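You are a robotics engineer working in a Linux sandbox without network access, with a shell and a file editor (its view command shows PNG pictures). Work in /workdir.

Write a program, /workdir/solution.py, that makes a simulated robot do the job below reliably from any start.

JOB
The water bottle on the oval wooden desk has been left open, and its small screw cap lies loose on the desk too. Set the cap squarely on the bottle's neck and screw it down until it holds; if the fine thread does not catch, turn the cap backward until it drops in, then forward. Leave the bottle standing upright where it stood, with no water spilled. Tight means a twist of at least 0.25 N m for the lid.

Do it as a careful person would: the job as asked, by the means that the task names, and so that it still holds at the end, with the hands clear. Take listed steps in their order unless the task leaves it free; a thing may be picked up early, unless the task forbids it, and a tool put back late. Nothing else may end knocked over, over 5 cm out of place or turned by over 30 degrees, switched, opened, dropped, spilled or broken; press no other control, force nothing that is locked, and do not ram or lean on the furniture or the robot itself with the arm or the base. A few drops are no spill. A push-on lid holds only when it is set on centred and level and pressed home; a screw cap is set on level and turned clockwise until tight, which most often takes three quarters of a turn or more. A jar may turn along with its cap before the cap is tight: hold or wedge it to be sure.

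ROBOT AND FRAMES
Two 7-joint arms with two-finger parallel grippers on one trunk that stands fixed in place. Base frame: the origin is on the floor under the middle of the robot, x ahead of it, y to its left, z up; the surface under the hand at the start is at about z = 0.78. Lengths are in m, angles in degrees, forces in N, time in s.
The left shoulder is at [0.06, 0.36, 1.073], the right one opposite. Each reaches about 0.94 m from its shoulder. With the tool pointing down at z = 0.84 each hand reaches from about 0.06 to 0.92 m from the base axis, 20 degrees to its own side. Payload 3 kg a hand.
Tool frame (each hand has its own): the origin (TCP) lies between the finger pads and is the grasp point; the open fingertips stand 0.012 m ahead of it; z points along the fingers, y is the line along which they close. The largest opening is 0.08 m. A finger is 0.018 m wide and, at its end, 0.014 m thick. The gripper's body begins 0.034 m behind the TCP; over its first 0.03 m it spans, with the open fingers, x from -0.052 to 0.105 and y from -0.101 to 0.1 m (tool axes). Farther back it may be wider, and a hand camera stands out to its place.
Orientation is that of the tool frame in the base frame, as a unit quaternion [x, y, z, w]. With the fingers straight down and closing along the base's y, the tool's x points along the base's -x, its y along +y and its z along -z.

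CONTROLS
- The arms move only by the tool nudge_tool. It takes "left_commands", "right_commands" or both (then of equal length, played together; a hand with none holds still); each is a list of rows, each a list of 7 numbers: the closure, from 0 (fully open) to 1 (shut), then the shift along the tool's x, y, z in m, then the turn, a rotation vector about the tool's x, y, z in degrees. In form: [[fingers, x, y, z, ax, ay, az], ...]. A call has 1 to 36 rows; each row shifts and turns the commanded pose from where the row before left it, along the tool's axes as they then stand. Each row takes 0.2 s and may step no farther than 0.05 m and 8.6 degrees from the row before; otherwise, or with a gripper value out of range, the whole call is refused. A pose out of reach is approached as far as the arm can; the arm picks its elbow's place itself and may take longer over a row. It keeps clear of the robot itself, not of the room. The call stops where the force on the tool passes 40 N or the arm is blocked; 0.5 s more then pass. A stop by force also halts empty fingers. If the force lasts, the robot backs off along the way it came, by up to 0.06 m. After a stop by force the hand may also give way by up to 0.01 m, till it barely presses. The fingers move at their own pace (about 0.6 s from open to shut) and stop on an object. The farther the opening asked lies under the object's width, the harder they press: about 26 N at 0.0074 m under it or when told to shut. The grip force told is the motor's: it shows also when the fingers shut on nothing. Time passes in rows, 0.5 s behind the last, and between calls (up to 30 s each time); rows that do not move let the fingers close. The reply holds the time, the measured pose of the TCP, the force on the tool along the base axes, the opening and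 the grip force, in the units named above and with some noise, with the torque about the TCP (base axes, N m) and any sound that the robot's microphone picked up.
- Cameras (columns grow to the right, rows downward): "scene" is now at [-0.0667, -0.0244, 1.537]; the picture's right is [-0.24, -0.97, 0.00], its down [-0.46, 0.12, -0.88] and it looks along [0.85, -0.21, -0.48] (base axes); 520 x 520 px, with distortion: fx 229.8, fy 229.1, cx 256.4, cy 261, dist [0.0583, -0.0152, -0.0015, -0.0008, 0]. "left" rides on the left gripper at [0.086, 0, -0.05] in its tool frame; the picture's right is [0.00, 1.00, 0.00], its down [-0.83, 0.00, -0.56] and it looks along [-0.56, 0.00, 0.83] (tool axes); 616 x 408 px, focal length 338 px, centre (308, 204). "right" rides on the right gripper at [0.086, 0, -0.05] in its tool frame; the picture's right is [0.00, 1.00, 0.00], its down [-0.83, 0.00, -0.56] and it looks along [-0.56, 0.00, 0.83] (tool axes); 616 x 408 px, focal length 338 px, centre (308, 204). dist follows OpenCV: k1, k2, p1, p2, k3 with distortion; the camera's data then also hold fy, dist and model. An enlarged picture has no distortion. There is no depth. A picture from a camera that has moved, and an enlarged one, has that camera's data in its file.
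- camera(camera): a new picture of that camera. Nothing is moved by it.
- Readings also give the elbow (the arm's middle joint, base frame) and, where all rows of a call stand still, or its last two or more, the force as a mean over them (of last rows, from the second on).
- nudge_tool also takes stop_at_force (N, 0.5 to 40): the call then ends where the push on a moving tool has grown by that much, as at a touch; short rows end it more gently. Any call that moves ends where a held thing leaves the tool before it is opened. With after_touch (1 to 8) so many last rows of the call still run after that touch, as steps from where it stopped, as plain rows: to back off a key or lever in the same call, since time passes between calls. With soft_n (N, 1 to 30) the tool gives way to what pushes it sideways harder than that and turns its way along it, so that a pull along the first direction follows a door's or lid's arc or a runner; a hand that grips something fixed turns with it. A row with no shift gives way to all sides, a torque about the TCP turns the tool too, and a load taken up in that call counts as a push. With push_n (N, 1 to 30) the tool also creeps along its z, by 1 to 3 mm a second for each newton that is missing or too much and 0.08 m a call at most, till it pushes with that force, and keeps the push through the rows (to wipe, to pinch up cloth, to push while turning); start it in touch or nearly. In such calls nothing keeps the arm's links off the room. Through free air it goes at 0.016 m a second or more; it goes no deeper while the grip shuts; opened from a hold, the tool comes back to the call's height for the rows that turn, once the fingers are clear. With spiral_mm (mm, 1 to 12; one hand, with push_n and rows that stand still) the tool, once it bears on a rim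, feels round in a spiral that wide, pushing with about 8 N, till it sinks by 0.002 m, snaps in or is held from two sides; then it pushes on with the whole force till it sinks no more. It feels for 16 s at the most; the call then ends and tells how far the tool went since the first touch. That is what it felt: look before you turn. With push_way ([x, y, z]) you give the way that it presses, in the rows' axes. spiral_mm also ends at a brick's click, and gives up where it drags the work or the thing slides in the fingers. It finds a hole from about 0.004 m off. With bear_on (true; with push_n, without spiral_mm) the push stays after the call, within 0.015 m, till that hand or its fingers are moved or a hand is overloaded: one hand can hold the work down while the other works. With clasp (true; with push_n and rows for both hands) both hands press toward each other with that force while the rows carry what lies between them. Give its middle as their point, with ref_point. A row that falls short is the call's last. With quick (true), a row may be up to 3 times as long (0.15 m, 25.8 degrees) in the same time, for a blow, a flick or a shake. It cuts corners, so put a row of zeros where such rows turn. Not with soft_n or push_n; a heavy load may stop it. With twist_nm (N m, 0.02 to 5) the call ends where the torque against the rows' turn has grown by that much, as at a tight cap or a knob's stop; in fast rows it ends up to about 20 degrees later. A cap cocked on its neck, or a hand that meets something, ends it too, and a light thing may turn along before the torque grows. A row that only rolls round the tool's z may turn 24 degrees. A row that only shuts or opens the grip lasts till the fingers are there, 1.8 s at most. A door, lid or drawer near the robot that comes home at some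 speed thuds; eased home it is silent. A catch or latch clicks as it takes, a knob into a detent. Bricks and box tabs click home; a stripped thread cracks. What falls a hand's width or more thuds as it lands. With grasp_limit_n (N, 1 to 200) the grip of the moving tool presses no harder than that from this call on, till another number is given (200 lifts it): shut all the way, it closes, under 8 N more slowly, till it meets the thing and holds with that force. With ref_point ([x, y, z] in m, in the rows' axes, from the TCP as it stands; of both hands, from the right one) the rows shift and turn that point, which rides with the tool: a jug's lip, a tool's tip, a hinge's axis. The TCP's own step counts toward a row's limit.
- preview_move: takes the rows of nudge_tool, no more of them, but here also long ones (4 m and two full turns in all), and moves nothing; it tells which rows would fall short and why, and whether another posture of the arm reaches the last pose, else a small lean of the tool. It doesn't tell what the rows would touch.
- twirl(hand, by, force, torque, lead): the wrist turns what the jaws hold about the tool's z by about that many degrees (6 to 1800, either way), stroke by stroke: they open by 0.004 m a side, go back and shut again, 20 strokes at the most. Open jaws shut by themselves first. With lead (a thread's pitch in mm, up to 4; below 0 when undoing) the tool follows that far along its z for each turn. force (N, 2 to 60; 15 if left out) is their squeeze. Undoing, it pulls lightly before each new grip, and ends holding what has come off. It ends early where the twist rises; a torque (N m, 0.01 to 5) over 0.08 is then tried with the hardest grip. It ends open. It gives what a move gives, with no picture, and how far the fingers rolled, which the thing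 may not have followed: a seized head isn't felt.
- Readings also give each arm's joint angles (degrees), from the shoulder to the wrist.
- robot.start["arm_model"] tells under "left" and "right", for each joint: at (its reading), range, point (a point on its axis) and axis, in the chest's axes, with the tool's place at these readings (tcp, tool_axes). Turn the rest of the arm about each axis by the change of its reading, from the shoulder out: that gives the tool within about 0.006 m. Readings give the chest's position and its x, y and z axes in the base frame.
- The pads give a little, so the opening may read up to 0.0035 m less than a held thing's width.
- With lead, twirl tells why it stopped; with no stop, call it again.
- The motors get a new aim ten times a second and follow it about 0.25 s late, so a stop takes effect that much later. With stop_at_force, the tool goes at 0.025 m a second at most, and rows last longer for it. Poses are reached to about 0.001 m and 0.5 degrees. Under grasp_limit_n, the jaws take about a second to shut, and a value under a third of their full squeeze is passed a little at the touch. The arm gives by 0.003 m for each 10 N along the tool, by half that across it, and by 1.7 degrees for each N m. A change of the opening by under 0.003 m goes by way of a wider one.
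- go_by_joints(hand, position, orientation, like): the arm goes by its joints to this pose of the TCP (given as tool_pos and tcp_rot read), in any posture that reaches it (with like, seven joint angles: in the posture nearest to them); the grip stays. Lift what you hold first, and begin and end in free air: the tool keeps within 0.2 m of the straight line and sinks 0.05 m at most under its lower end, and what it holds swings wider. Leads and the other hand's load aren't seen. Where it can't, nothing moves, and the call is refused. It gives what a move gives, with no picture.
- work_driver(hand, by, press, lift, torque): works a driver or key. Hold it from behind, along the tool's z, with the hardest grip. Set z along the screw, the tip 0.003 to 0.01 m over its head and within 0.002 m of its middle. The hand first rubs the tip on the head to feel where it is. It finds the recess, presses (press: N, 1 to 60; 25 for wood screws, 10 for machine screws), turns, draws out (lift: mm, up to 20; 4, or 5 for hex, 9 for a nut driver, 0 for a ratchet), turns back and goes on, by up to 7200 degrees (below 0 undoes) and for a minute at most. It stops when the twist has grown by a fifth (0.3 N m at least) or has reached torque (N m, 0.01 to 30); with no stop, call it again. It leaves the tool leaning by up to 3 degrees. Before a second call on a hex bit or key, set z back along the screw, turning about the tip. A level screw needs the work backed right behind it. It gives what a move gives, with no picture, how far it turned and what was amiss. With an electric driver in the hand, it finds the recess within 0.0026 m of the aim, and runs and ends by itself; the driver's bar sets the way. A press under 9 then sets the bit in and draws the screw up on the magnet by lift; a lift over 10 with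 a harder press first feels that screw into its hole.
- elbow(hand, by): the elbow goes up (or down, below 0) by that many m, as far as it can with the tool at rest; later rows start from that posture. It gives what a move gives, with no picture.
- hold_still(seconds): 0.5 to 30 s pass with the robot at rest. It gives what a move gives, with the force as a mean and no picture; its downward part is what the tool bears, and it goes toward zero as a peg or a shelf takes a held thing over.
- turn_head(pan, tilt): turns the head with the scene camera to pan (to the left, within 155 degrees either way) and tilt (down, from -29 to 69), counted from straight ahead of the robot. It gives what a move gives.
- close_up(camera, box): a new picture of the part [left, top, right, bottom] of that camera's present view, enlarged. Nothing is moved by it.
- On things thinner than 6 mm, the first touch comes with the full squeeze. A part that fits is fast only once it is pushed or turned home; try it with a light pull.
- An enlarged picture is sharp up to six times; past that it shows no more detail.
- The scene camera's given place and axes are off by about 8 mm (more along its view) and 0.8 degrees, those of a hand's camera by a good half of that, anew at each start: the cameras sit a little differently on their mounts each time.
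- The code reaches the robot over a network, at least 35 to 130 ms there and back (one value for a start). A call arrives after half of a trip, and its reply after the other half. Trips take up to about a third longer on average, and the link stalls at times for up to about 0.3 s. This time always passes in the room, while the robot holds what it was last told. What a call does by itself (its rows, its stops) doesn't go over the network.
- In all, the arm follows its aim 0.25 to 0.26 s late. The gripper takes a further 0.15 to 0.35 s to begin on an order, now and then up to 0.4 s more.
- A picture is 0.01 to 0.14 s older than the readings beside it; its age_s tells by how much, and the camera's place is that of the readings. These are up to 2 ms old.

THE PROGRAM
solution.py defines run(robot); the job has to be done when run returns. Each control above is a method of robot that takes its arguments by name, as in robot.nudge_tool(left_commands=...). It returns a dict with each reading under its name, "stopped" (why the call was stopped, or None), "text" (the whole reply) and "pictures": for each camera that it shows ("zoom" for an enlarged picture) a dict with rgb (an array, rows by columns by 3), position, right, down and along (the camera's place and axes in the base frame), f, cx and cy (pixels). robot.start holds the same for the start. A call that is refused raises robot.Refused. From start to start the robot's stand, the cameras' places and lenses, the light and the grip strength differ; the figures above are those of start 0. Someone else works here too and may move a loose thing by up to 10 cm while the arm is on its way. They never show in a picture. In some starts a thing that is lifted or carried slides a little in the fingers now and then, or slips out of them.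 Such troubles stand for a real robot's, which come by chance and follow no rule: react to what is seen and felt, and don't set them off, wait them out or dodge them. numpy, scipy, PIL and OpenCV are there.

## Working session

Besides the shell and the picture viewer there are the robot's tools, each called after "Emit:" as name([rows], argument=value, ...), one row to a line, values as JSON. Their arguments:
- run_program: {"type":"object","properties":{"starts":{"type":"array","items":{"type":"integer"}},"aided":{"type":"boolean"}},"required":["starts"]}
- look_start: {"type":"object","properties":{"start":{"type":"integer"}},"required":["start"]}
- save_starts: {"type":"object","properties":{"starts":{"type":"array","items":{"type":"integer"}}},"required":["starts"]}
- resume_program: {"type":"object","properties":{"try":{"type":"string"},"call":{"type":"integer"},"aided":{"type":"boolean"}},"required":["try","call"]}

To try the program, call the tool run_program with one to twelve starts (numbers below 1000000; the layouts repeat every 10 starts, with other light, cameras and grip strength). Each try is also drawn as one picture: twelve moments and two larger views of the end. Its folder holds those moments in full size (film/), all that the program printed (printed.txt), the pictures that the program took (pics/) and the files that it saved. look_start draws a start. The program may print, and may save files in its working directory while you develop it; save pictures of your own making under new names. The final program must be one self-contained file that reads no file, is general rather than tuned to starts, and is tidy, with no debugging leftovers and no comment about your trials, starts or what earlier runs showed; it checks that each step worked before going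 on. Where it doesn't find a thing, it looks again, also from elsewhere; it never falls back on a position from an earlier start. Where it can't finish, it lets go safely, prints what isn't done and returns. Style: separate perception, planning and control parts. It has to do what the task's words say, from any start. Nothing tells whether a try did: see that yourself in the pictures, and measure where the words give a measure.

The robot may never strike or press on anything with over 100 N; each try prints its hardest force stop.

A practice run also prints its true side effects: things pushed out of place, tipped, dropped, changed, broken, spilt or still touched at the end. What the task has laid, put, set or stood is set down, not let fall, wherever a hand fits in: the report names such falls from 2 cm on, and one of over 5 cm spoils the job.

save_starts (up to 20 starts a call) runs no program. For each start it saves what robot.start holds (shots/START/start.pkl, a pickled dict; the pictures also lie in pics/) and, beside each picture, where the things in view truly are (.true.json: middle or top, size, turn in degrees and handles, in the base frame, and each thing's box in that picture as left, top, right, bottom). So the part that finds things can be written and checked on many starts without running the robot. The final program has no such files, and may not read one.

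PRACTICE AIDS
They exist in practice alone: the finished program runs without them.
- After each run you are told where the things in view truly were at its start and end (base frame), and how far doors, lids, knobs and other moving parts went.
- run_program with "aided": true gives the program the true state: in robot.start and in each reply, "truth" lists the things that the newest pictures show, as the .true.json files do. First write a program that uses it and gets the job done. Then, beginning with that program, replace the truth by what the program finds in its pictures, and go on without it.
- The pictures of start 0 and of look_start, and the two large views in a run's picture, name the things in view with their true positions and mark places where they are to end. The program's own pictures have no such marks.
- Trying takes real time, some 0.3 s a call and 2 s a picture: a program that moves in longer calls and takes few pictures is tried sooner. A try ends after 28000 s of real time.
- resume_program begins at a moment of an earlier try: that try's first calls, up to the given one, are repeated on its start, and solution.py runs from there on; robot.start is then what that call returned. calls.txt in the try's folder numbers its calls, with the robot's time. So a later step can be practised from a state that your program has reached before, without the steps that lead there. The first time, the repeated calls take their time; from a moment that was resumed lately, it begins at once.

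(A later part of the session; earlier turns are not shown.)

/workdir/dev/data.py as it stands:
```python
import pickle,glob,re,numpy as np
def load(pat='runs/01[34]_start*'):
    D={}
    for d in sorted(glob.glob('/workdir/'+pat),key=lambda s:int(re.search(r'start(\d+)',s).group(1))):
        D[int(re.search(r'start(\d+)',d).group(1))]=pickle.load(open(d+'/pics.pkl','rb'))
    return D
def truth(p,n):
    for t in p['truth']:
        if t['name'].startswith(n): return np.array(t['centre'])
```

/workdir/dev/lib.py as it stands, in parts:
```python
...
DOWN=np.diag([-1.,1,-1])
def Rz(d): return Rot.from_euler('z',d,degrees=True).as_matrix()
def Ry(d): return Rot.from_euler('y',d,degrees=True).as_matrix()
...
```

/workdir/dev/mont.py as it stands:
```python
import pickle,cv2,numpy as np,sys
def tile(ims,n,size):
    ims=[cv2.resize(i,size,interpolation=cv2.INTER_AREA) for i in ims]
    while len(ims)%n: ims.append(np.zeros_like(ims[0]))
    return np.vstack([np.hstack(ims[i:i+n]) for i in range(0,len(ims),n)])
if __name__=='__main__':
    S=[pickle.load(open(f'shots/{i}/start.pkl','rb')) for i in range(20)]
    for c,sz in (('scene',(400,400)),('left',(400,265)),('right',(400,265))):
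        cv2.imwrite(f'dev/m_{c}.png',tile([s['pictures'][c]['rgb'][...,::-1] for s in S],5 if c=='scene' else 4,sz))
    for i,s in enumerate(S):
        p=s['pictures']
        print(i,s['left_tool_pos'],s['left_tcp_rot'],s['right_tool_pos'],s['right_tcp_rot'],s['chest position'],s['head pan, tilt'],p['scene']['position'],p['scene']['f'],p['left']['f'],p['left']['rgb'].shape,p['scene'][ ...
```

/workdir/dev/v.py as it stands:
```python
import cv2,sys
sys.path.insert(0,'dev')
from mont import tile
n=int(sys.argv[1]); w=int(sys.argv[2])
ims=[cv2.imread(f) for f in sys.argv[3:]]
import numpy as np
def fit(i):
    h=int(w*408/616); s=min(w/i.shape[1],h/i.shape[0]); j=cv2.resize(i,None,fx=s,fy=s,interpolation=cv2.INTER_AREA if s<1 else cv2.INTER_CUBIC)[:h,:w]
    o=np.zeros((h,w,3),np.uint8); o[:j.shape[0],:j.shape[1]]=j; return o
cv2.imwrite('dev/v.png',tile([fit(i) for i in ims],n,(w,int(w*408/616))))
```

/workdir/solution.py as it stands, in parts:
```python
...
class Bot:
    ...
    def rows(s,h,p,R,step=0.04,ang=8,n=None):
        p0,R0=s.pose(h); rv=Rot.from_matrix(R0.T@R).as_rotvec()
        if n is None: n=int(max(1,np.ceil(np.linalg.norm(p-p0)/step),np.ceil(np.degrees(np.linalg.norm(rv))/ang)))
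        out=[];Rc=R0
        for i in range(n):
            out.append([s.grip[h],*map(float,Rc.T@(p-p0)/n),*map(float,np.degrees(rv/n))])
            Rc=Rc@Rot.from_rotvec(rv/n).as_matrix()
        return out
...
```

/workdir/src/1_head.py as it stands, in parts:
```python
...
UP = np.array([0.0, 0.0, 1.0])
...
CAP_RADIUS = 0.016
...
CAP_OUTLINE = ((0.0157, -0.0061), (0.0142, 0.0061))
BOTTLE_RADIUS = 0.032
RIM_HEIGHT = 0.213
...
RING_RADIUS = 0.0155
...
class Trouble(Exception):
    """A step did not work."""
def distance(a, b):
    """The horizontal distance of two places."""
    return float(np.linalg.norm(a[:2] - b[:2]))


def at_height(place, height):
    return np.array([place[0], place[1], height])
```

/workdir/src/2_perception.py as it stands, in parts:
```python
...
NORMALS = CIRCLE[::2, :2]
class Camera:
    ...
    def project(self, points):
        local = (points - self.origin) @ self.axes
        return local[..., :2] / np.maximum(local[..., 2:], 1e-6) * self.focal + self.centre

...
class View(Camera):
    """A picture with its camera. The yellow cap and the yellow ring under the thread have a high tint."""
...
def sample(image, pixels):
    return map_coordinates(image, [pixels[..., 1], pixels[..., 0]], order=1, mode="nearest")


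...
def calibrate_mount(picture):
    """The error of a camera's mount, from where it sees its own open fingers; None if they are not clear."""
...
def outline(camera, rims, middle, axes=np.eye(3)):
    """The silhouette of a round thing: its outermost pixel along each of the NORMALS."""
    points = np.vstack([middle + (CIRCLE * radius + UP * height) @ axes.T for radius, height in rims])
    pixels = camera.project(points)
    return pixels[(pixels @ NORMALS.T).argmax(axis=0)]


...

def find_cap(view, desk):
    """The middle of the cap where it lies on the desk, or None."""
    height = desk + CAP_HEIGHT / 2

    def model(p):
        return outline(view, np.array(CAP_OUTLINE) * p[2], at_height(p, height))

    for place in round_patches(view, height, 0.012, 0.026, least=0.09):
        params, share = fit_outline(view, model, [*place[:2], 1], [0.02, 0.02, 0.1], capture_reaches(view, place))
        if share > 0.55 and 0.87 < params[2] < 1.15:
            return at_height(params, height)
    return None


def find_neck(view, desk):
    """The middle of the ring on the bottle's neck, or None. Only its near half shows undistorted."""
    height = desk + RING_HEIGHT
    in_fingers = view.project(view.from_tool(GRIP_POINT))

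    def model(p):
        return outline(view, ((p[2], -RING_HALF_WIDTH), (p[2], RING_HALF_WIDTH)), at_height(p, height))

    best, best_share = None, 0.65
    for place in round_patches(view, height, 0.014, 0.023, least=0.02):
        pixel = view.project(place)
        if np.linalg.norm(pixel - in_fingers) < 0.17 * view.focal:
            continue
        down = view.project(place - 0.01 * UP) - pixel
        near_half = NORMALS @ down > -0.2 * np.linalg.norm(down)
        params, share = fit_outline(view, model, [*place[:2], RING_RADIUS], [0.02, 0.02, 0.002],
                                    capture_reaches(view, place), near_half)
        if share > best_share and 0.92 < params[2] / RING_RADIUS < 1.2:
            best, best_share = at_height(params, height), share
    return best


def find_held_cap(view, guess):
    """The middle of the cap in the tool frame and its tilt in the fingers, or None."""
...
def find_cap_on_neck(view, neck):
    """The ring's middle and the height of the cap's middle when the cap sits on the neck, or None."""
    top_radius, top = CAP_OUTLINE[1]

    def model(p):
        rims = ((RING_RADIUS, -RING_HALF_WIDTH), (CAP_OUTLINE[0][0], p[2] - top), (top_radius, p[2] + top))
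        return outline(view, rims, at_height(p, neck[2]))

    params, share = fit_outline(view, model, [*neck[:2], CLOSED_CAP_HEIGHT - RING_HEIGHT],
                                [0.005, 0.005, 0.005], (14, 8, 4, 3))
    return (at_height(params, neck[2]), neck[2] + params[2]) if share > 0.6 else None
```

```bash
cd /workdir/dev; cat > ev8.py <<'E'
from data import *
exec(open('../src/1_head.py').read()+open('../src/2_perception.py').read())
D=load(); MM=pickle.load(open('MM.pkl','rb'))
ims=[]
for k,(s,i,f) in enumerate([(3,7,find_neck),(15,7,find_neck),(16,7,find_neck),(5,13,find_neck),(5,7,find_cap),(11,7,find_cap)]):
    p=D[s][i]; v=View(p['pic'],MM[s]); n=f(v,0.78)
    a=p['pic']['rgb'][...,::-1].copy()
    for q in outline(v,CAP_OUTLINE if f is find_cap else ((0.0155,-.002),(0.0155,.002)),n)[::2]: cv2.circle(a,tuple(int(x) for x in q),1,(0,255,0),-1)
    cv2.imwrite(f'/tmp/q{k}.png',a)
def band(v,n):
    down=v.project(n-0.01*UP)-v.project(n); near=NORMALS@down>0.3*np.linalg.norm(down)
    a=sample(v.tint,outline(v,((0.0155,0),),n))[near]; b=sample(v.tint,outline(v,((0.021,-0.002),),n))[near]
    return np.median(a-b)
for i in (0,8,10,11,12):
    print(i,np.round([band(View(P[i]['pic'],MM[s]),find_neck(View(P[i]['pic'],MM[s]),0.78)) for s,P in D.items()],2))
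for s,i in((3,7),(15,7),(16,7),(5,13)):
    v=View(D[s][i]['pic'],MM[s]); print(band(v,find_neck(v,0.78)))
E
python3 ev8.py; cd ..; python3 dev/v.py 3 500 /tmp/q?.png
```

```text
0 [0.16 0.13 0.09 0.17 0.13 0.16 0.15 0.12 0.15 0.11 0.12 0.13 0.14 0.15
 0.15 0.13 0.15 0.12]
8 [0.17 0.18 0.14 0.27 0.15 0.21 0.2  0.14 0.17 0.17 0.23 0.17 0.19 0.19
 0.18 0.18 0.18 0.15]
10 [0.19 0.17 0.15 0.21 0.17 0.2  0.2  0.15 0.18 0.16 0.21 0.16 0.19 0.19
 0.18 0.17 0.16 0.17]
11 [0.18 0.15 0.14 0.17 0.16 0.16 0.15 0.14 0.14 0.15 0.17 0.15 0.15 0.16
 0.16 0.14 0.17 0.14]
12 [0.19 0.16 0.16 0.2  0.17 0.16 0.2  0.14 0.15 0.16 0.19 0.15 0.15 0.17
 0.18 0.14 0.19 0.15]
0.046230435
0.043157026
0.09394282
-0.030715242
```

View /workdir/dev/v.png

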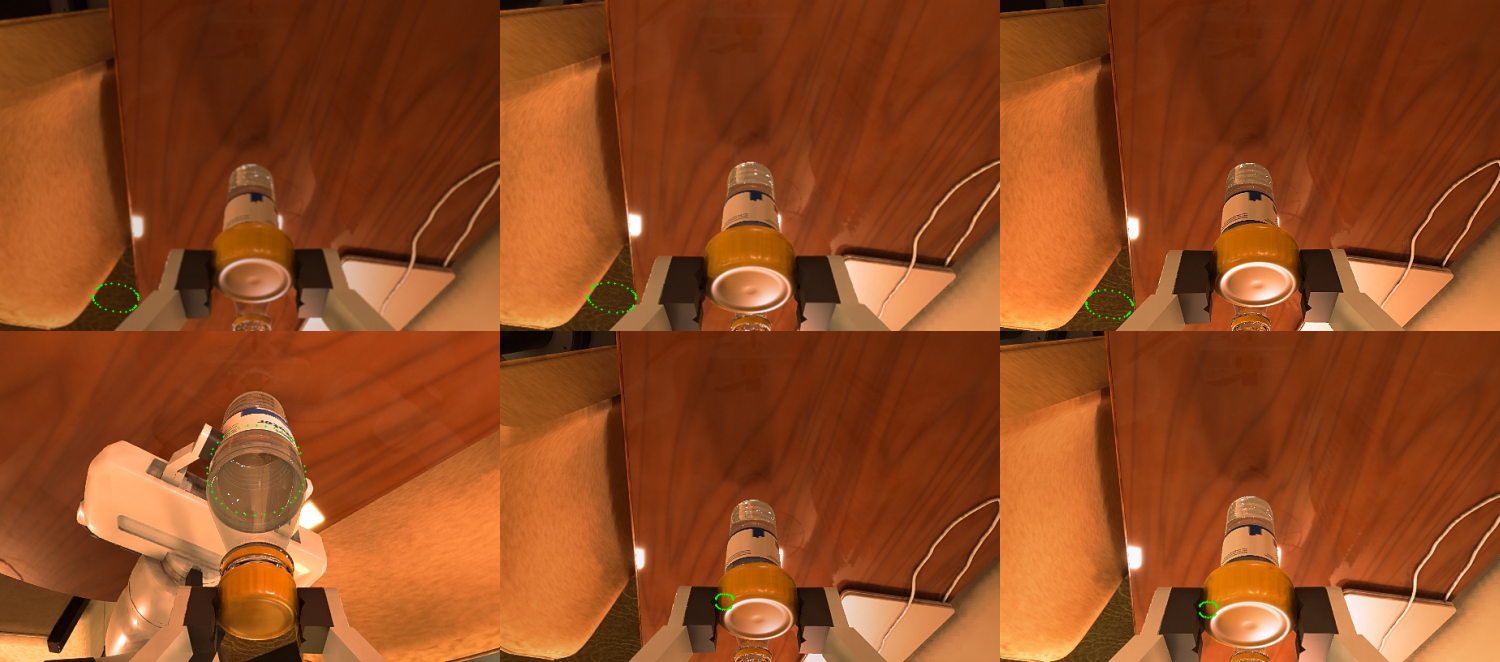

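```bash
cd /workdir/src; python3 - <<'E'
s=open('2_perception.py').read()
s=s.replace('''def find_cap(view, desk):''','''def is_yellow(view, middle, radius, use=slice(None)):
    """Whether a level circle is bright and of a higher tint than what lies around it."""
    on, around = (outline(view, ((r, 0),), middle)[use] for r in (radius, radius + 0.012))
    bright = np.median(sample(view.red, on)) > 0.65 * np.median(view.red)
    return bright and np.median(sample(view.tint, on) - sample(view.tint, around)) > 0.055


def find_cap(view, desk):''')
s=s.replace('''        if share > 0.55 and 0.87 < params[2] < 1.15:
            return at_height(params, height)
''','''        middle = at_height(params, height)
        if share > 0.55 and 0.87 < params[2] < 1.15 and is_yellow(view, middle, 0.8 * CAP_RADIUS):
            return middle
''')
s=s.replace('''        if share > best_share and 0.92 < params[2] / RING_RADIUS < 1.2:
            best, best_share = at_height(params, height), share
''','''        middle = at_height(params, height)
        if share > best_share and 0.92 < params[2] / RING_RADIUS < 1.2:
            if is_yellow(view, middle, 0.97 * RING_RADIUS, near_half):
                best, best_share = middle, share
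''')
open('2_perception.py','w').write(s)
E
cat > 3_planning.py <<'E'
# ---------------------------------------------------------------- planning

ARM_LENGTH = 0.7194
WRIST_TO_TOOL = 0.207
WRIST_OFFSET = 0.088
FOREARM_RADIUS = 0.085
BODY_CORNERS = np.array([[x, 0.0, z] for x in (-0.052, 0.125) for z in (-0.034, -0.12)])
BODY_HALF_WIDTH = 0.101

TRAVEL_HEIGHT = RIM_HEIGHT + 0.05
LOOKOUT_HEIGHT = 0.37
HOLD_HEIGHT = 0.10
HOLD_SLANT = 37
HOLD_POSTURE = [15, 50, 10, 100, 120, 60, 35]


def pointing_down(yaw, lean=0):
    """Tool axes whose camera looks toward yaw. A positive lean tips the wrist that way too."""
    return Rotation.from_euler("ZY", [yaw, 180 + lean], degrees=True).as_matrix()


def heading(yaw):
    return np.array([np.cos(np.radians(yaw)), np.sin(np.radians(yaw)), 0.0])


def bearing(start, end):
    return float(np.degrees(np.arctan2(end[1] - start[1], end[0] - start[0])))


class Arm:
    """The geometry of one arm; side is 1 for the left one and -1 for the right one."""

    def __init__(self, side, shoulder):
        self.side = side
        self.shoulder = shoulder

    def wrist(self, place, axes):
        behind = place - WRIST_TO_TOOL * axes[:, 2]
        homeward = axes[:, :2] @ axes[:, :2].T @ (self.shoulder - behind)
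        return behind + WRIST_OFFSET * homeward / np.linalg.norm(homeward)

    def spare_reach(self, place, axes):
        return ARM_LENGTH - np.linalg.norm(self.wrist(place, axes) - self.shoulder)

    def within_reach(self, place, axes):
        """The place, drawn toward the shoulder as far as it takes to reach it."""
        shortfall = max(0.0, 0.008 - self.spare_reach(place, axes))
        return place + 1.05 * shortfall * heading(bearing(place, self.shoulder))

    def yaw_at(self, place, inward):
        """The yaw that is turned by inward from the arm's own direction; -100 to 190 suits the wrist."""
        return bearing(self.shoulder, place) - self.side * inward

    def parking(self, desk):
        return np.array([0.5, self.side * 0.42, desk + LOOKOUT_HEIGHT]), pointing_down(0)

    def lookouts(self, desk):
        """Poses from which the hand's camera sees the desk ahead, then all around and from other places."""
        for x, y in ((0.60, 0.05), (0.68, 0.27)):
            for inward in (0, -60, 60, 125, 180):
                yield np.array([x, self.side * y, desk + LOOKOUT_HEIGHT]), pointing_down(-self.side * inward)

    def bottle_gap(self, place, yaw, lean, neck):
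        """The room, seen from above, between the bottle and this hand and forearm down at a place."""
        axes, ahead = pointing_down(yaw, lean), heading(yaw)
        extent = BODY_CORNERS @ axes.T @ ahead
        along, across = (neck - place) @ ahead, abs((neck - place) @ heading(yaw + 90))
        body_gap = np.hypot(max(extent.min() - along, along - extent.max(), 0), max(across - BODY_HALF_WIDTH, 0))
        forearm = np.linspace(place - WRIST_TO_TOOL * axes[:, 2], self.shoulder, 80)
        forearm_gap = np.linalg.norm(forearm[:, :2] - neck[:2], axis=1).min()
        return min(body_gap - BOTTLE_RADIUS, forearm_gap - FOREARM_RADIUS - RING_RADIUS)

    def plan_grasp(self, cap, neck, leans=(0,)):
        """Tool axes that reach the cap with the least lean and keep clear of the bottle, or None."""
        for lean in leans:
            options = []
            for inward in range(-100, 191, 5):
                yaw = self.yaw_at(cap, inward)
                gap = self.bottle_gap(cap, yaw, lean, neck)
                if gap > 0.012 and self.spare_reach(cap, pointing_down(yaw, lean)) > 0.006:
                    facing_bottle = heading(yaw) @ heading(bearing(cap, neck))
                    options.append((min(gap, 0.03) + 0.01 * facing_bottle, yaw))
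            if options:
                return pointing_down(max(options)[1], lean)
        return None

    def plan_hold(self, neck, desk):
        """The pose of a level hand round the bottle's body, with its camera on top."""
        ahead = heading(self.yaw_at(neck, -HOLD_SLANT) - 2 * self.side * HOLD_SLANT)
        return at_height(neck, desk + HOLD_HEIGHT) - 0.004 * ahead, np.c_[UP, np.cross(ahead, UP), ahead]


def plan_relay(carrier, axes, turner, cap, neck):
    """The nearest place where the carrier can put the cap down for the turner to take it, or None."""
    yaw, lean = bearing(np.zeros(2), axes[:, 1]) - 90, np.degrees(np.arcsin(axes[2, 0]))
    places = [at_height(neck + radius * heading(way), cap[2])
              for radius in (0.15, 0.18) for way in range(0, 360, 10)]
    for place in sorted(places, key=lambda place: distance(place, cap)):
        carried = carrier.spare_reach(place, axes) > 0.015 and carrier.bottle_gap(place, yaw, lean, neck) > 0.02
        if carried and turner.spare_reach(place, pointing_down(0)) > 0.02:
            if turner.bottle_gap(place, bearing(place, neck), 0, neck) > 0.025:
                return place
    return None


E
sed -i 's/heading(self.yaw_at(neck, -HOLD_SLANT) - 2 \* self.side \* HOLD_SLANT)/heading(self.yaw_at(neck, HOLD_SLANT))/' 3_planning.py
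cat 1_head.py 2_perception.py 3_planning.py > /tmp/t.py; cat >> /tmp/t.py <<'E'
np.set_printoptions(precision=3,suppress=True)
print(pointing_down(0)); a=pointing_down(30,20); print(a, bearing(np.zeros(2), a[:, 1]) - 90, np.degrees(np.arcsin(a[2, 0])))
R=Arm(-1,np.array([0.06,-0.36,1.073])); L=Arm(1,np.array([0.06,0.36,1.073]))
for B,C in(((0.71,-0.05),(0.68,0.10)),((0.76,-0.10),(0.73,0.05)),((0.71,-0.10),(0.68,0.05))):
    B=at_height(B,0.98);C=at_height(C,0.7865); a=R.plan_grasp(C,B); y=bearing(np.zeros(2), a[:, 1]) - 90
    print(y,R.bottle_gap(C,y,0,B),R.spare_reach(C,a),R.within_reach(at_height(C,1.043),a),L.plan_hold(B,0.78))
    for dy in np.arange(0.10,-0.101,-0.02):
        line=''
        for dx in np.arange(-0.1,0.101,0.02):
            c=C+[dx,dy,0]; ch='.'
            if np.hypot(dx,dy)>0.101: ch=' '
            elif R.plan_grasp(c,B) is not None: ch='R'
            else:
                for lean in (0,10,-10,20,-18,30):
                    for n,A in(('r',R),('l',L)):
                        a=A.plan_grasp(c,B,(lean,))
                        if a is not None and ch=='.': ch=(n if lean else 'L') if plan_relay(A,a,R,c,B) is not None else '?'
            line+=ch+' '
        print(line)
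E
python3 /tmp/t.py; python3 -c "
import sys; sys.path.insert(0,'/workdir/dev'); from lib import *; print(np.round(Rz(-70)@Ry(-90)@DOWN@Rz(180),3))"
```

```text
[[-1.  0.  0.]
 [ 0.  1.  0.]
 [-0.  0. -1.]]
[[-0.814 -0.5   -0.296]
 [-0.47   0.866 -0.171]
 [ 0.342  0.    -0.94 ]] 30.000000000000014 19.999999999999993
-63.42696902148067 0.03787533282756214 0.03078513944437422 [0.68  0.1   1.043] (array([ 0.709, -0.046,  0.88 ]), array([[ 0.   , -0.935,  0.354],
       [ 0.   , -0.354, -0.935],
       [ 1.   ,  0.   ,  0.   ]]))
          L           
    R R L L L L L     
  R R R R L L L L L   
  R R R R R L L L L   
  R R R R R L L L L   
R R R R R R R L L L L 
  R R R R R R L L L   
  R R R R L r r L L   
  R R R r r l l l l   
    R r r . . . .     
          .           
-68.53585636913424 0.0431351374696001 0.017390457103362844 [0.723 0.046 1.043] (array([ 0.759, -0.096,  0.88 ]), array([[ 0.   , -0.942,  0.337],
       [ 0.   , -0.337, -0.942],
       [ 1.   ,  0.   ,  0.   ]]))
          L           
    R L L L L L L     
  R R R L L L L L L   
  R R R R L L L L l   
  R R R R R L L L l   
R R R R R R L L L l l 
  R R R R R R L l l   
  R R R R L r l l l   
  R R R r r l l l .   
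    R r r . . . .     
          .           
-66.52372170389734 0.041170510581201775 0.05929179294331044 [0.68  0.05  1.043] (array([ 0.709, -0.096,  0.88 ]), array([[ 0.   , -0.953,  0.304],
       [ 0.   , -0.304, -0.953],
       [ 1.   ,  0.   ,  0.   ]]))
          L           
    R R R R L L L     
  R R R R R R L L L   
  R R R R R R L L L   
  R R R R R R R L L   
R R R R R R R R R L L 
  R R R R R R L L L   
  R R R R L r r L L   
  R R R r r l l l l   
    R r r . . . .     
          .           
[[ 0.    -0.94   0.342]
 [-0.    -0.342 -0.94 ]
 [ 1.     0.    -0.   ]]
```

```bash
cd /workdir/src; python3 - <<'E'
s=open('3_planning.py').read()
a=s.index('    def plan_grasp('); 
s=s[:a]+'''    def plan_yaw(self, cap, lean, neck):
        """The yaw at which the hand reaches the cap and keeps best clear of the bottle, or None."""
        options = []
        for inward in range(-100, 191, 5):
            yaw = self.yaw_at(cap, inward)
            gap = self.bottle_gap(cap, yaw, lean, neck)
            if gap > 0.012 and self.spare_reach(cap, pointing_down(yaw, lean)) > 0.006:
                facing_bottle = heading(yaw) @ heading(bearing(cap, neck))
                options.append((min(gap, 0.03) + 0.01 * facing_bottle, yaw))
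        return max(options)[1] if options else None

    def plan_hold(self, neck, desk):
        """The pose of a level hand round the bottle's body, with its camera on top."""
        ahead = heading(self.yaw_at(neck, HOLD_SLANT))
        return at_height(neck, desk + HOLD_HEIGHT) - 0.004 * ahead, np.c_[UP, np.cross(ahead, UP), ahead]


def plan_roles(arms, neck):
    """The arm that turns the cap and the one that holds the bottle."""
    turner, holder = sorted(arms, key=lambda arm: distance(arm.shoulder, neck))
    if turner.spare_reach(neck + 0.03 * UP, pointing_down(0)) < 0.005:
        raise Trouble("the bottle's neck is out of reach")
    return turner, holder


def plan_pick(arms, cap, neck):
    """The arm, yaw and lean for taking the cap: as upright as can be, and by the first arm if it can."""
    for lean in (0, 10, -10, 20, -18, 30):
        for arm in arms:
            yaw = arm.plan_yaw(cap, lean, neck)
            if yaw is not None:
                return arm, yaw, lean
    raise Trouble("no hand can get at the cap")


def plan_relay(carrier, yaw, lean, turner, cap, neck):
    """The place nearest to where the cap lay at which the carrier can put it down for the turner to take."""
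    places = [at_height(neck + radius * heading(way), cap[2])
              for radius in (0.15, 0.18) for way in range(0, 360, 10)]
    for place in sorted(places, key=lambda place: distance(place, cap)):
        margins = (carrier.spare_reach(place, pointing_down(yaw, lean)), carrier.bottle_gap(place, yaw, lean, neck),
                   turner.spare_reach(place, pointing_down(0)), turner.bottle_gap(place, bearing(place, neck), 0, neck))
        if min(margins) > 0.02:
            return place
    raise Trouble("there is no place to put the cap down")


'''
open('3_planning.py','w').write(s)
s=open('2_perception.py').read()
s=s.replace('''    return (at_height(params, neck[2]), neck[2] + params[2]) if share > 0.6 else None
''','''    middle = at_height(params, neck[2] + params[2])
    above_ring = params[2] > CLOSED_CAP_HEIGHT - RING_HEIGHT - 0.003
    return middle if share > 0.6 and above_ring and is_yellow(view, middle, 0.8 * CAP_RADIUS) else None
''').replace('''"""The ring's middle and the height of the cap's middle when the cap sits on the neck, or None."""''','''"""The middle of the cap where it sits on the neck, or None."""''')
open('2_perception.py','w').write(s)
E
cat > 4_control.py <<'E'
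# ---------------------------------------------------------------- control

STILL = np.zeros(6)
MOST_ROWS = 36
ROW_SHIFT = 0.035
ROW_TURN = 8
WRIST_MARGIN = 25


class Hand(Arm):
    """An arm with its gripper and camera. Both hands share one dict of the latest readings."""

    def __init__(self, robot, readings, name):
        model = readings["arm_model"][name]
        shoulder = readings["chest position"] + np.array(model["point"][1]) @ readings["chest axes"]
        super().__init__(1 if name == "left" else -1, shoulder)
        self.robot, self.readings, self.name = robot, readings, name
        self.wrist_range = np.array(model["range"][-1])
        self.roll_sign = np.sign(np.dot(model["axis"][-1], model["tool_axes"][2]))
        self.first_posture = list(self.read("joint angles"))
        self.closure = 0.0
        self.mount = None

    def read(self, key):
        return self.readings[f"{self.name}_{key}"]

    @property
    def place(self):
        return np.array(self.read("tool_pos"))

    @property
    def axes(self):
        return Rotation.from_quat(self.read("tcp_rot")).as_matrix()

    @property
    def twist(self):
        """The twist with which the hand turns clockwise, seen from above."""
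        return self.read("ft_torque")[2]

    def holds(self, radius):
        return self.closure == 1 and abs(self.read("width") + 0.002 - 2 * radius) < 0.005

    def roll_room(self, way):
        """How far the wrist can still roll clockwise (way 1) or back (way -1)."""
        to_limits = (self.wrist_range - self.read("joint angles")[-1]) * self.roll_sign * way
        return to_limits.max() - WRIST_MARGIN

    def call(self, control, **arguments):
        reply = getattr(self.robot, control)(**arguments)
        self.readings.update(reply)
        return reply.get("stopped")

    def look(self):
        picture = self.robot.camera(camera=self.name)["pictures"][self.name]
        if self.mount is None and self.closure == 0:
            self.mount = calibrate_mount(picture)
        return View(picture, np.zeros(6) if self.mount is None else self.mount)

    def play(self, rows, **options):
        """Play rows of shift and turn. Gives the reason for a stop, or None."""
        for first in range(0, len(rows), MOST_ROWS):
            commands = [[self.closure, *map(float, row)] for row in rows[first:first + MOST_ROWS]]
            stopped = self.call("nudge_tool", **{f"{self.name}_commands": commands}, **options)
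            if stopped:
                return stopped
        return None

    def grip(self, closure, **options):
        self.closure = closure
        self.play([STILL] * 2, **options)

    def rows_to(self, place, axes):
        """Rows along a straight line; the tool rolls the way round that keeps the wrist within its range."""
        shift = self.axes.T @ (place - self.place)
        turn = Rotation.from_matrix(self.axes.T @ axes).as_rotvec(degrees=True)
        roll = turn[2] + bearing(self.shoulder, place) - bearing(self.shoulder, self.place)
        wrist = self.read("joint angles")[-1] + self.roll_sign * roll
        if abs(turn[2]) > 45 and abs(wrist - self.wrist_range.mean()) > 180:
            turn *= 1 - 360 / np.linalg.norm(turn)
        count = int(max(np.linalg.norm(shift) / ROW_SHIFT, np.linalg.norm(turn) / ROW_TURN)) + 1
        turned = Rotation.from_rotvec(np.outer(np.arange(count) / count, turn), degrees=True)
        return [np.r_[step, turn] / count for step in turned.inv().apply(shift)]

    def move(self, place, axes=None, within=0.006, **options):
        """Go to a pose in free air, and correct until the place is reached closely enough."""
        axes = self.axes if axes is None else axes
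        for _ in range(3):
            stopped = self.play(self.rows_to(place, axes) + [STILL] * 2, **options)
            if stopped:
                raise Trouble(f"the {self.name} hand was stopped: {stopped}")
            if np.linalg.norm(place - self.place) < within:
                return
        if np.linalg.norm(place - self.place) > 0.015:
            raise Trouble(f"the {self.name} hand fell short of its place")

    def swing(self, place, axes, posture):
        """Go to a far pose by the joints, into the posture nearest to the one given."""
        stopped = self.call("go_by_joints", hand=self.name, position=place.tolist(), like=posture,
                            orientation=Rotation.from_matrix(axes).as_quat().tolist())
        if stopped:
            raise Trouble(f"the {self.name} arm was stopped: {stopped}")

    def rise(self, height, **options):
        if self.place[2] < height - 0.005:
            self.move(self.within_reach(at_height(self.place, height), self.axes), **options)

    def feel_down(self, depth, step):
        """Go down until the first light touch, by depth at the most. Tells whether it touched."""
        row = np.r_[self.axes.T @ UP * -step, 0, 0, 0]
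        return bool(self.play([row] * int(np.ceil(depth / step)) + [STILL], stop_at_force=3))

    def roll(self, step, count, pivot, twist):
        """Roll about a point of the tool while pressing lightly. Gives the angle and whether the twist ended it."""
        before = self.axes
        stopped = self.play([[0, 0, 0, 0, 0, step]] * count, ref_point=pivot.tolist(), push_n=4, twist_nm=twist)
        if stopped and "torque" not in stopped:
            raise Trouble(f"the {self.name} hand was stopped: {stopped}")
        turn = Rotation.from_matrix(before.T @ self.axes).as_rotvec(degrees=True)[2]
        return (turn * np.sign(step) + 10) % 360 - 10, bool(stopped)


E
cat > 5_job.py <<'E'
# ---------------------------------------------------------------- the job

ATTEMPTS = 6
GUARD = 5
HOLD_FORCE = 15
FIRM_HOLD_FORCE = 28
LOOSE_CLOSURE = 0.45
BACK_ROOM = 30
SEATED_DEPTH = 0.003
SNUG_TWIST = 0.15
WANTED_TWIST = 0.40
LEAST_TWIST = 0.28


class Job:
    def __init__(self, robot):
        readings = dict(robot.start)
        self.hands = [Hand(robot, readings, name) for name in ("right", "left")]
        self.turner, self.holder = self.hands
        self.desk = DESK_GUESS
        self.neck = None            # the middle of the ring on the neck
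        self.pick = None            # the hand, yaw, lean and place of the last pick
        self.offset = GRIP_POINT    # the middle of the cap in the turner's frame
        self.seated = False         # whether the neck would keep the cap if it were let go

    def attempt(self):
        if not self.retake_cap_on_neck():
            self.release_bottle()
            self.find_bottle()
            self.fetch_cap()
            self.hold_bottle()
            self.seat_cap()
        self.screw_down()
        twist = self.tighten()
        self.inspect()
        return twist

    def clear_hands(self):
        """Leave a seated cap on the neck, and lift the hands that point down above the bottle."""
        if self.seated or not self.turner.holds(CAP_RADIUS):
            self.turner.grip(0)
        for hand in self.hands:
            if hand.axes[2, 2] < -0.5:
                hand.rise(self.desk + TRAVEL_HEIGHT)

    def let_go(self):
        self.clear_hands()
        self.release_bottle()
        if any(hand.holds(CAP_RADIUS) for hand in self.hands):
            self.put_cap_down()

    # Looking for things

    def make_way_for(self, hand):
        other, = (other for other in self.hands if other is not hand)
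        place, axes = other.parking(self.desk)
        if other.axes[2, 2] > -0.5:
            other.swing(place, axes, other.first_posture)
        elif np.linalg.norm(other.place - place) > 0.02:
            other.move(place, axes)

    def sightings(self, find):
        """What find makes out from one lookout after the other."""
        for hand in (self.turner, self.holder):
            for place, axes in hand.lookouts(self.desk):
                self.make_way_for(hand)
                hand.move(place, axes)
                found = find(hand.look(), self.desk)
                if found is not None:
                    yield found

    def hover(self, neck, inward, height=TRAVEL_HEIGHT):
        axes = pointing_down(self.turner.yaw_at(neck, inward))
        self.turner.move(self.turner.within_reach(at_height(neck, self.desk + height), axes), axes)

    def find_bottle(self):
        for neck in self.sightings(find_neck):
            self.turner, self.holder = plan_roles(self.hands, neck)
            self.make_way_for(self.turner)
            self.hover(neck, 0, TRAVEL_HEIGHT + 0.02)
            self.neck = find_neck(self.turner.look(), self.desk)
            if self.neck is not None and distance(self.neck, neck) < 0.015:
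                return
        raise Trouble("the open bottle was not found")

    def check_neck(self, view):
        neck = find_neck(view, self.desk)
        if neck is None or distance(neck, self.neck) > 0.008:
            raise Trouble("the bottle is not where it was")
        self.neck = neck

    def check_grip(self, view):
        """Measure where the cap sits in the turner's fingers; it must be level and near their middle."""
        if not self.turner.holds(CAP_RADIUS):
            raise Trouble("the cap is not in the fingers")
        found = find_held_cap(view, self.offset)
        if found is None or np.abs(found[0] - GRIP_POINT).max() > 0.0055 or abs(found[1]) > 5:
            raise Trouble("the cap does not sit squarely in the fingers")
        self.offset = found[0] * [1, 0, 1]

    def held_cap(self):
        return self.turner.place + self.turner.axes @ self.offset

    # Fetching the cap

    def fetch_cap(self):
        """Take the cap with the turner upright; where that can't be done, move the cap to where it can."""
        if any(hand.holds(CAP_RADIUS) for hand in self.hands):
            self.put_cap_down()
        for _ in range(3):
            cap = next(self.sightings(find_cap), None)
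            if cap is None:
                raise Trouble("the cap was not found")
            hand, yaw, lean = plan_pick((self.turner, self.holder), cap, self.neck)
            self.pick = hand, yaw, lean, cap
            self.take_cap(hand, pointing_down(yaw, lean), cap)
            if hand is self.turner and lean == 0:
                self.offset = GRIP_POINT
                return
            self.put_cap_down()
        raise Trouble("the cap could not be brought within reach")

    def take_cap(self, hand, axes, cap):
        def above(height):
            return at_height(cap - axes @ GRIP_POINT, self.desk + height)

        def look_again(tolerance):
            seen = find_cap(hand.look(), self.desk)
            if seen is None or distance(seen, cap) > tolerance:
                raise Trouble("the cap is not where it was")
            return seen

        self.make_way_for(hand)
        hand.grip(0, grasp_limit_n=200)
        hand.move(hand.within_reach(above(TRAVEL_HEIGHT), axes), axes)
        for height in (0.13, 0.05):
            cap = look_again(0.015)
            hand.move(hand.within_reach(above(height), axes), axes, stop_at_force=GUARD)
        cap = look_again(0.01)
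        hand.move(above(0.025), axes, stop_at_force=GUARD)
        if not hand.feel_down(0.03, step=0.002):
            raise Trouble("the fingers did not find the desk")
        self.desk = hand.place[2] + FINGERTIP * axes[2, 2] - PAD_CORNER[0] * abs(axes[2, 0])
        height = hand.place[2] - self.desk + 0.003
        hand.move(above(height), axes, within=0.001)
        cap = look_again(0.008)
        hand.move(above(height), axes, within=0.0007)
        hand.grip(1)
        if hand.holds(CAP_RADIUS):
            hand.rise(self.desk + TRAVEL_HEIGHT)
        if not hand.holds(CAP_RADIUS):
            hand.grip(0)
            raise Trouble("the fingers missed the cap")

    def put_cap_down(self):
        hand, yaw, lean, cap = self.pick
        place = plan_relay(hand, yaw, lean, self.turner, cap, self.neck)
        axes = pointing_down(yaw, lean)
        place = place - axes @ GRIP_POINT
        self.make_way_for(hand)
        hand.move(hand.within_reach(at_height(place, self.desk + TRAVEL_HEIGHT), axes), axes)
        hand.move(at_height(place, self.desk + 0.035), axes, stop_at_force=GUARD)
        if not hand.feel_down(0.03, step=0.002):
            raise Trouble("the cap did not come down on the desk")
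        hand.grip(0)
        hand.rise(self.desk + TRAVEL_HEIGHT)

    # Holding the bottle

    def hold_bottle(self):
        """Close the holder round the bottle, while the turner's camera watches the neck from above."""
        self.hover(self.neck, 30)
        for standoff in (None, 0.13, 0.06, 0):
            view = self.turner.look()
            self.check_grip(view)
            self.check_neck(view)
            place, axes = self.holder.plan_hold(self.neck, self.desk)
            if standoff is None:
                self.holder.swing(place - 0.21 * axes[:, 2] + 0.14 * UP, axes, HOLD_POSTURE)
            elif standoff > 0.1:
                self.holder.move(place - standoff * axes[:, 2], axes)
            else:
                self.holder.move(place - standoff * axes[:, 2], axes, within=0.001, stop_at_force=3)
        self.holder.grip(1, grasp_limit_n=HOLD_FORCE)
        if not self.holder.holds(BOTTLE_RADIUS):
            raise Trouble("the fingers missed the bottle")

    def release_bottle(self):
        if self.holder.axes[2, 2] < -0.5:
            return
        self.holder.grip(0)
        place, axes = self.holder.plan_hold(self.neck, self.desk)
        if distance(self.holder.place, place) < 0.12:
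            self.holder.move(self.holder.place - 0.12 * self.holder.axes[:, 2])
        self.holder.move(place - 0.21 * axes[:, 2] + 0.14 * UP, axes)

    # Setting the cap on and turning it

    def seat_cap(self):
        for inward in (125, 95, 155):
            self.hover(self.neck, inward, RIM_HEIGHT + 0.045)
            axes = self.turner.axes
            view = self.turner.look()
            self.check_grip(view)
            self.check_neck(view)
            axes = pointing_down(self.turner.yaw_at(self.neck, inward))
            above_rim = at_height(self.neck, self.desk + RIM_HEIGHT + CAP_HEIGHT / 2 + 0.005)
            self.turner.move(above_rim - axes @ self.offset, axes, stop_at_force=GUARD)
            self.check_grip(self.turner.look())
            self.turner.move(above_rim - axes @ self.offset, axes, within=0.0004)
            if self.press_in():
                return
            self.turner.rise(self.desk + TRAVEL_HEIGHT)
        raise Trouble("the cap does not go down over the neck")

    def depth_on_neck(self):
        return self.desk + RIM_HEIGHT - (self.held_cap()[2] - CAP_HEIGHT / 2)

    def press_in(self):
        """Lower the cap over the neck; if it bears on the rim, feel round for the way in."""
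        self.turner.feel_down(0.016, step=0.001)
        self.check_grip(self.turner.look())
        if self.depth_on_neck() < SEATED_DEPTH:
            self.turner.play([STILL] * 5, push_n=6, spiral_mm=4)
            self.check_grip(self.turner.look())
        self.seated = self.depth_on_neck() > SEATED_DEPTH
        return self.seated

    def grip_on_neck(self, cap, roll):
        """Grip the cap anew in the middle of the fingers, rolled by so much."""
        hand = self.turner
        yaw = bearing(hand.axes[:, 0], np.zeros(2))
        hand.grip(LOOSE_CLOSURE)
        for share in (0, 0.5, 1):
            axes = pointing_down(yaw - share * roll)
            hand.move(cap - axes @ GRIP_POINT, axes, within=0.0005 if share == 1 else 0.002)
        hand.grip(1)
        self.offset = GRIP_POINT
        if not hand.holds(CAP_RADIUS):
            raise Trouble("the fingers missed the cap on the neck")

    def retake_cap_on_neck(self):
        """Go on from a cap that lies on the neck of the held bottle. Tells whether there is one."""
        if not self.holder.holds(BOTTLE_RADIUS) or self.turner.holds(CAP_RADIUS):
            return False
        cap = self.see_cap_on_neck()
        self.seated = False
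        if cap is None:
            return False
        self.turner.move(cap + GRIP_POINT[2] * UP, stop_at_force=GUARD)
        self.grip_on_neck(cap, 0)
        return self.press_in()

    def see_cap_on_neck(self):
        for inward in (60, 0, 120):
            self.hover(self.neck, inward)
            cap = find_cap_on_neck(self.turner.look(), self.neck)
            if cap is not None:
                return cap
        return None

    def turn_cap(self, angle, step, twist):
        """Turn by up to angle, stroke by stroke. Gives the angle turned and whether the twist ended it."""
        hand, way = self.turner, np.sign(step)
        turned, resisted = 0, False
        while turned < angle - abs(step) and not resisted:
            if hand.roll_room(way) < 2 * abs(step):
                self.grip_on_neck(self.held_cap(), -way * min(hand.roll_room(-way), 220))
            count = int(min(MOST_ROWS, min(hand.roll_room(way), angle - turned) / abs(step)))
            stroke, resisted = hand.roll(step, count, self.offset, twist)
            if not hand.holds(CAP_RADIUS) or (stroke < 1 and not resisted):
                raise Trouble("the cap does not turn with the fingers")
            turned += stroke
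        return turned, resisted

    def screw_down(self):
        """Turn back until the cap drops into the start of the thread, then forward until it is snug."""
        for _ in range(3):
            self.turn_cap(375, step=-3, twist=0.08)
            turned, snug = self.turn_cap(600, step=ROW_TURN, twist=SNUG_TWIST)
            down = self.held_cap()[2] < self.desk + CLOSED_CAP_HEIGHT + 0.002
            if snug and (down or turned > 150):
                return
            if snug:
                self.turn_cap(turned, step=-3, twist=2 * SNUG_TWIST)
            self.grip_on_neck(self.held_cap(), 0)
        raise Trouble("the thread does not catch")

    def tighten(self):
        hand = self.turner
        self.holder.grip(1, grasp_limit_n=FIRM_HOLD_FORCE)
        self.grip_on_neck(self.held_cap(), -max(0, 60 - hand.roll_room(1)))
        slack = hand.twist
        twists = []
        while len(twists) < 14 and max(twists, default=0) < WANTED_TWIST:
            hand.play([[0, 0, 0, 0, 0, 3]])
            twists.append(hand.twist - slack)
        if np.mean(twists[-2:]) < LEAST_TWIST:
            raise Trouble("the cap does not get tight")
        return twists[-1]

    def inspect(self):
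        self.clear_hands()
        cap = self.see_cap_on_neck()
        if cap is None or cap[2] > self.desk + CLOSED_CAP_HEIGHT + 0.0025:
            raise Trouble("the cap is not down on the neck")
        self.release_bottle()
        if self.see_cap_on_neck() is None:
            raise Trouble("the bottle does not stand where it stood")


def run(robot):
    job = Job(robot)
    for _ in range(ATTEMPTS):
        try:
            print(f"Done: the cap is screwed down with {job.attempt():.2f} N m and the bottle stands in its place.")
            return
        except (Trouble, robot.Refused) as trouble:
            print(f"Trouble: {trouble}.")
            problem = trouble
            job.clear_hands()
    job.let_go()
    print(f"Not done: the cap is not known to be tight on the bottle, because {problem}.")
E
cat > /workdir/dev/trace.py <<'E'


# dev tracing
def _wrap(cls,name,show):
    f=getattr(cls,name)
    def g(self,*a,**k):
        r=f(self,*a,**k); show(self,r,a); return r
    setattr(cls,name,g)
_t=lambda j:j.turner.readings['time_s']
_f=lambda v:np.round(np.array(v)*1e3,1).tolist()
_wrap(Job,'take_cap',lambda j,r,a:print('pick',_t(j),a[0].name,'desk',round(j.desk,4),'g',a[0].read('gripper_force'),'q7',a[0].read('joint angles')[-1],end='; '))
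_wrap(Job,'hold_bottle',lambda j,r,a:print('hold',_t(j),j.holder.read('width'),end='; '))
_wrap(Job,'press_in',lambda j,r,a:print('in',_t(j),_f(j.offset),'depth',_f(j.depth_on_neck()),'neck',_f(j.neck[:2]),'d',_f((j.held_cap()-j.neck)[:2]),end='; '))
_wrap(Job,'turn_cap',lambda j,r,a:print('turn',round(r[0]),r[1],_f(j.held_cap()[2]),end='; '))
_wrap(Job,'see_cap_on_neck',lambda j,r,a:print('see',_t(j),r is not None and _f(r),end='; '))
_wrap(Hand,'play',lambda h,r,a:r and 'torque' not in r and 'changed by' not in r and print('STOP',r[:90],end='; '))
E
cd /workdir; cat > dev/build.sh <<'E'
cd /workdir; cat src/[1-5]_*.py "$@" > solution.py; python3 -c "import ast;ast.parse(open('solution.py').read())"; wc -l solution.py
E
sh dev/build.sh dev/trace.py; python3 -c "
import pickle; s=pickle.load(open('shots/0/start.pkl','rb')); print({k:type(v).__name__ for k,v in s.items()}); print({k:type(v).__name__ for k,v in s['pictures']['left'].items()})"
```

```text
858 solution.py
{'stopped': 'NoneType', 'text': 'str', 'time_s': 'float', 'left_tool_pos': 'list', 'left_tcp_rot': 'list', 'left_wrist_force': 'list', 'left_ft_torque': 'list', 'left_width': 'float', 'left_gripper_force': 'float', 'left_joint angles': 'list', 'left_elbow': 'list', 'right_tool_pos': 'list', 'right_tcp_rot': 'list', 'right_wrist_force': 'list', 'right_ft_torque': 'list', 'right_width': 'float', 'right_gripper_force': 'float', 'right_joint angles': 'list', 'right_elbow': 'list', 'chest position': 'list', 'chest axes': 'list', 'head pan, tilt': 'list', 'pictures': 'dict', 'arm_model': 'dict'}
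{'position': 'ndarray', 'right': 'ndarray', 'down': 'ndarray', 'along': 'ndarray', 'f': 'float', 'cx': 'float', 'cy': 'float', 'age_s': 'float', 'rgb': 'ndarray'}
```

Emit:
run_program(starts=[20])

```text
start 20: the program ran to its end; ended at 129 s after 74 calls; force stops 0; side effects: none; picture: runs/015_start20/film.png
truly, at the start (base frame, m): water bottle middle [0.71, -0.05, 0.886], turned 0.0 degrees; lid middle [0.68, 0.1, 0.786], turned 0.0 degrees
truly, at the end (base frame, m): water bottle middle [0.711, -0.049, 0.886], turned 4.0 degrees; lid middle [0.711, -0.049, 0.99], turned -52.0 degrees; desk drawer middle [0.695, -0.191, 0.661], slid to 0.0 (shut 0.0, open 0.3)
truly, parts that move: desk drawer slides from 0 (shut) to 300 (open) mm: 0 at the start, 0 to 0 on the way, 0 at the end; laptop lid turns from 0 (shut) to 125 (open) degrees: -0 at the start, -0 to -0 on the way, -0 at the end
pick 40.5 right desk 0.78 g 44.8 q7 100.7; hold 69.0 0.0613; in 82.9 [1.2, 0.0, 9.6] depth 6.5 neck [710.6, -49.1] d [-0.1, -0.1]; turn 4 True 993.0; turn 252 True 990.0; see 122.4 [711.1, -49.0, 990.2]; see 128.9 [711.0, -48.8, 989.7]; Done: the cap is screwed down with 0.46 N m and the bottle stands in its place.
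```

View /workdir/runs/015_start20/film.png

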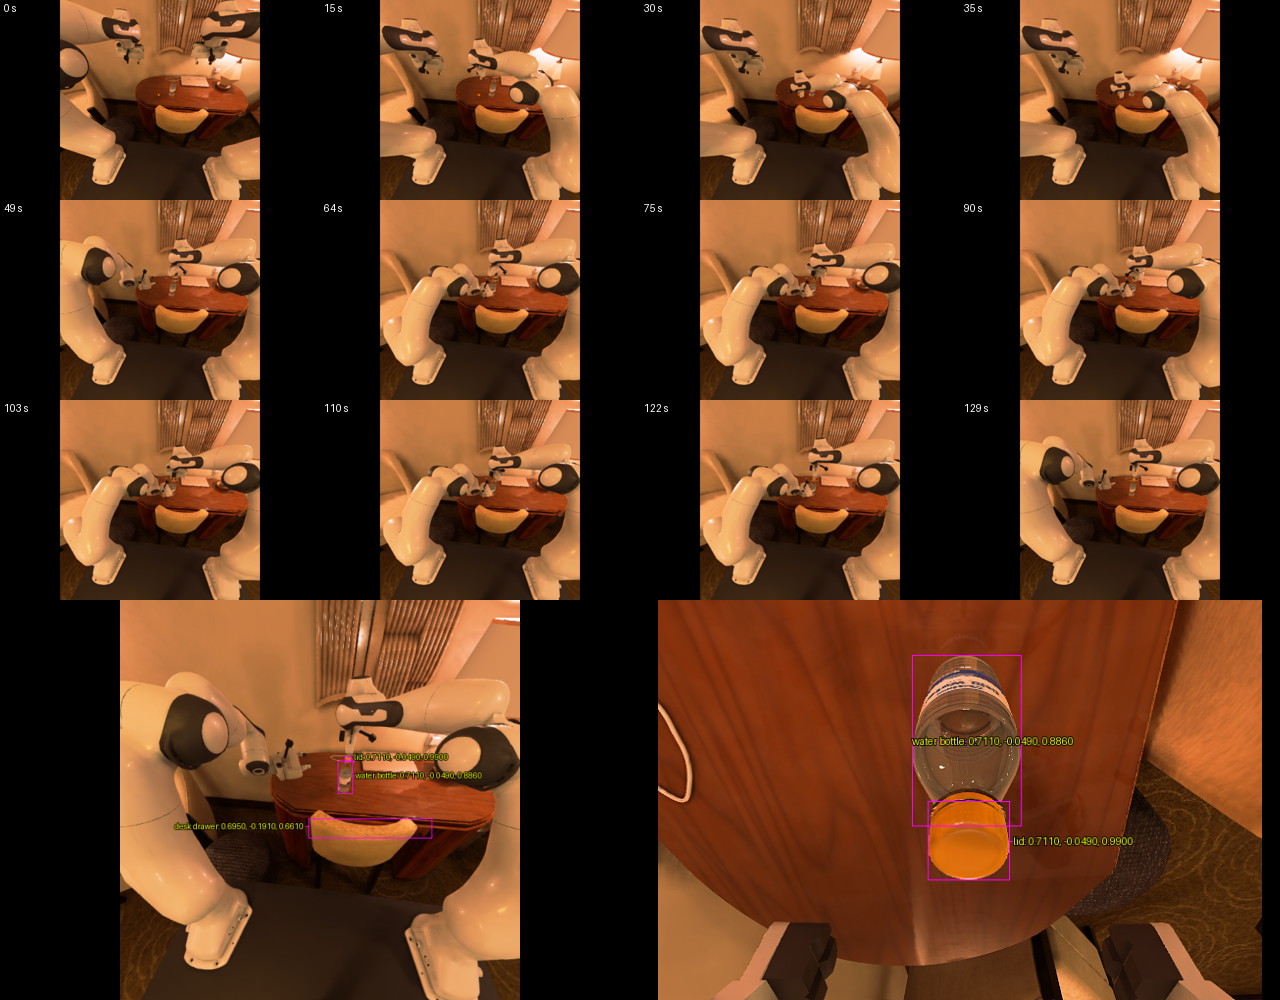

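```bash
cd /workdir; ls runs/015_start20 runs/015_start20/pics runs/015_start20/film; cut -c1-150 runs/015_start20/calls.txt | head -90
```

```text
runs/015_start20:
calls.txt
film
film.png
pics
printed.txt
solution.py

runs/015_start20/film:
00_0s.png
01_15s.png
02_30s.png
03_35s.png
04_49s.png
05_64s.png
06_75s.png
07_90s.png
08_103s.png
09_110s.png
10_122s.png
11_129s.png

runs/015_start20/pics:
000_left.json
000_left.png
000_right.json
000_right.png
000_scene.json
000_scene.png
003_right.json
003_right.png
006_right.json
006_right.png
009_right.json
009_right.png
013_right.json
013_right.png
016_right.json
016_right.png
018_right.json
018_right.png
023_right.json
023_right.png
031_right.json
031_right.png
034_right.json
034_right.png
036_right.json
036_right.png
040_right.json
040_right.png
048_right.json
048_right.png
051_right.json
051_right.png
057_right.json
057_right.png
087_right.json
087_right.png
092_right.json
092_right.png
1 2.2 s nudge_tool
2 4.5 s nudge_tool
3 4.6 s camera
4 7.3 s nudge_tool
5 7.5 s camera
6 9.7 s nudge_tool
7 10.9 s nudge_tool
8 11.1 s camera
9 12.3 s nudge_tool
10 14.9 s nudge_tool
11 15.1 s camera
12 22.0 s nudge_tool
13 22.1 s camera
14 26.9 s nudge_tool
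15 27.1 s camera
16 29.5 s nudge_tool
17 31.9 s nudge_tool
18 33.1 s nudge_tool
19 33.3 s camera
20 35.0 s nudge_tool
21 36.2 s nudge_tool
22 37.9 s nudge_tool
23 40.5 s nudge_tool
24 44.5 s nudge_tool
25 44.6 s camera
26 49.1 s go_by_joints
27 49.2 s camera
28 52.4 s nudge_tool
29 52.5 s camera
30 58.0 s nudge_tool
31 59.2 s nudge_tool
32 59.3 s camera
33 63.9 s nudge_tool
34 65.2 s nudge_tool
35 66.4 s nudge_tool
36 69.0 s nudge_tool
37 72.4 s nudge_tool
38 72.6 s camera
39 75.3 s nudge_tool
40 75.5 s camera
41 76.8 s nudge_tool
42 78.1 s nudge_tool
43 79.3 s nudge_tool
44 82.9 s nudge_tool
45 83.0 s camera
46 84.2 s nudge_tool
47 90.1 s nudge_tool
48 91.3 s nudge_tool
49 92.5 s nudge_tool
50 96.3 s nudge_tool
51 100.2 s nudge_tool
52 101.4 s nudge_tool
53 103.3 s nudge_tool
54 105.3 s nudge_tool
55 106.8 s nudge_tool
56 108.2 s nudge_tool
57 109.5 s nudge_tool
58 110.7 s nudge_tool
59 111.9 s nudge_tool
60 113.8 s nudge_tool
61 114.7 s nudge_tool
62 115.5 s nudge_tool
63 116.3 s nudge_tool
64 117.1 s nudge_tool
65 118.0 s nudge_tool
66 119.4 s nudge_tool
67 120.8 s nudge_tool
68 122.4 s nudge_tool
69 122.5 s camera
70 123.8 s nudge_tool
71 125.7 s nudge_tool
72 127.7 s nudge_tool
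73 128.9 s nudge_tool
74 129.0 s camera
```

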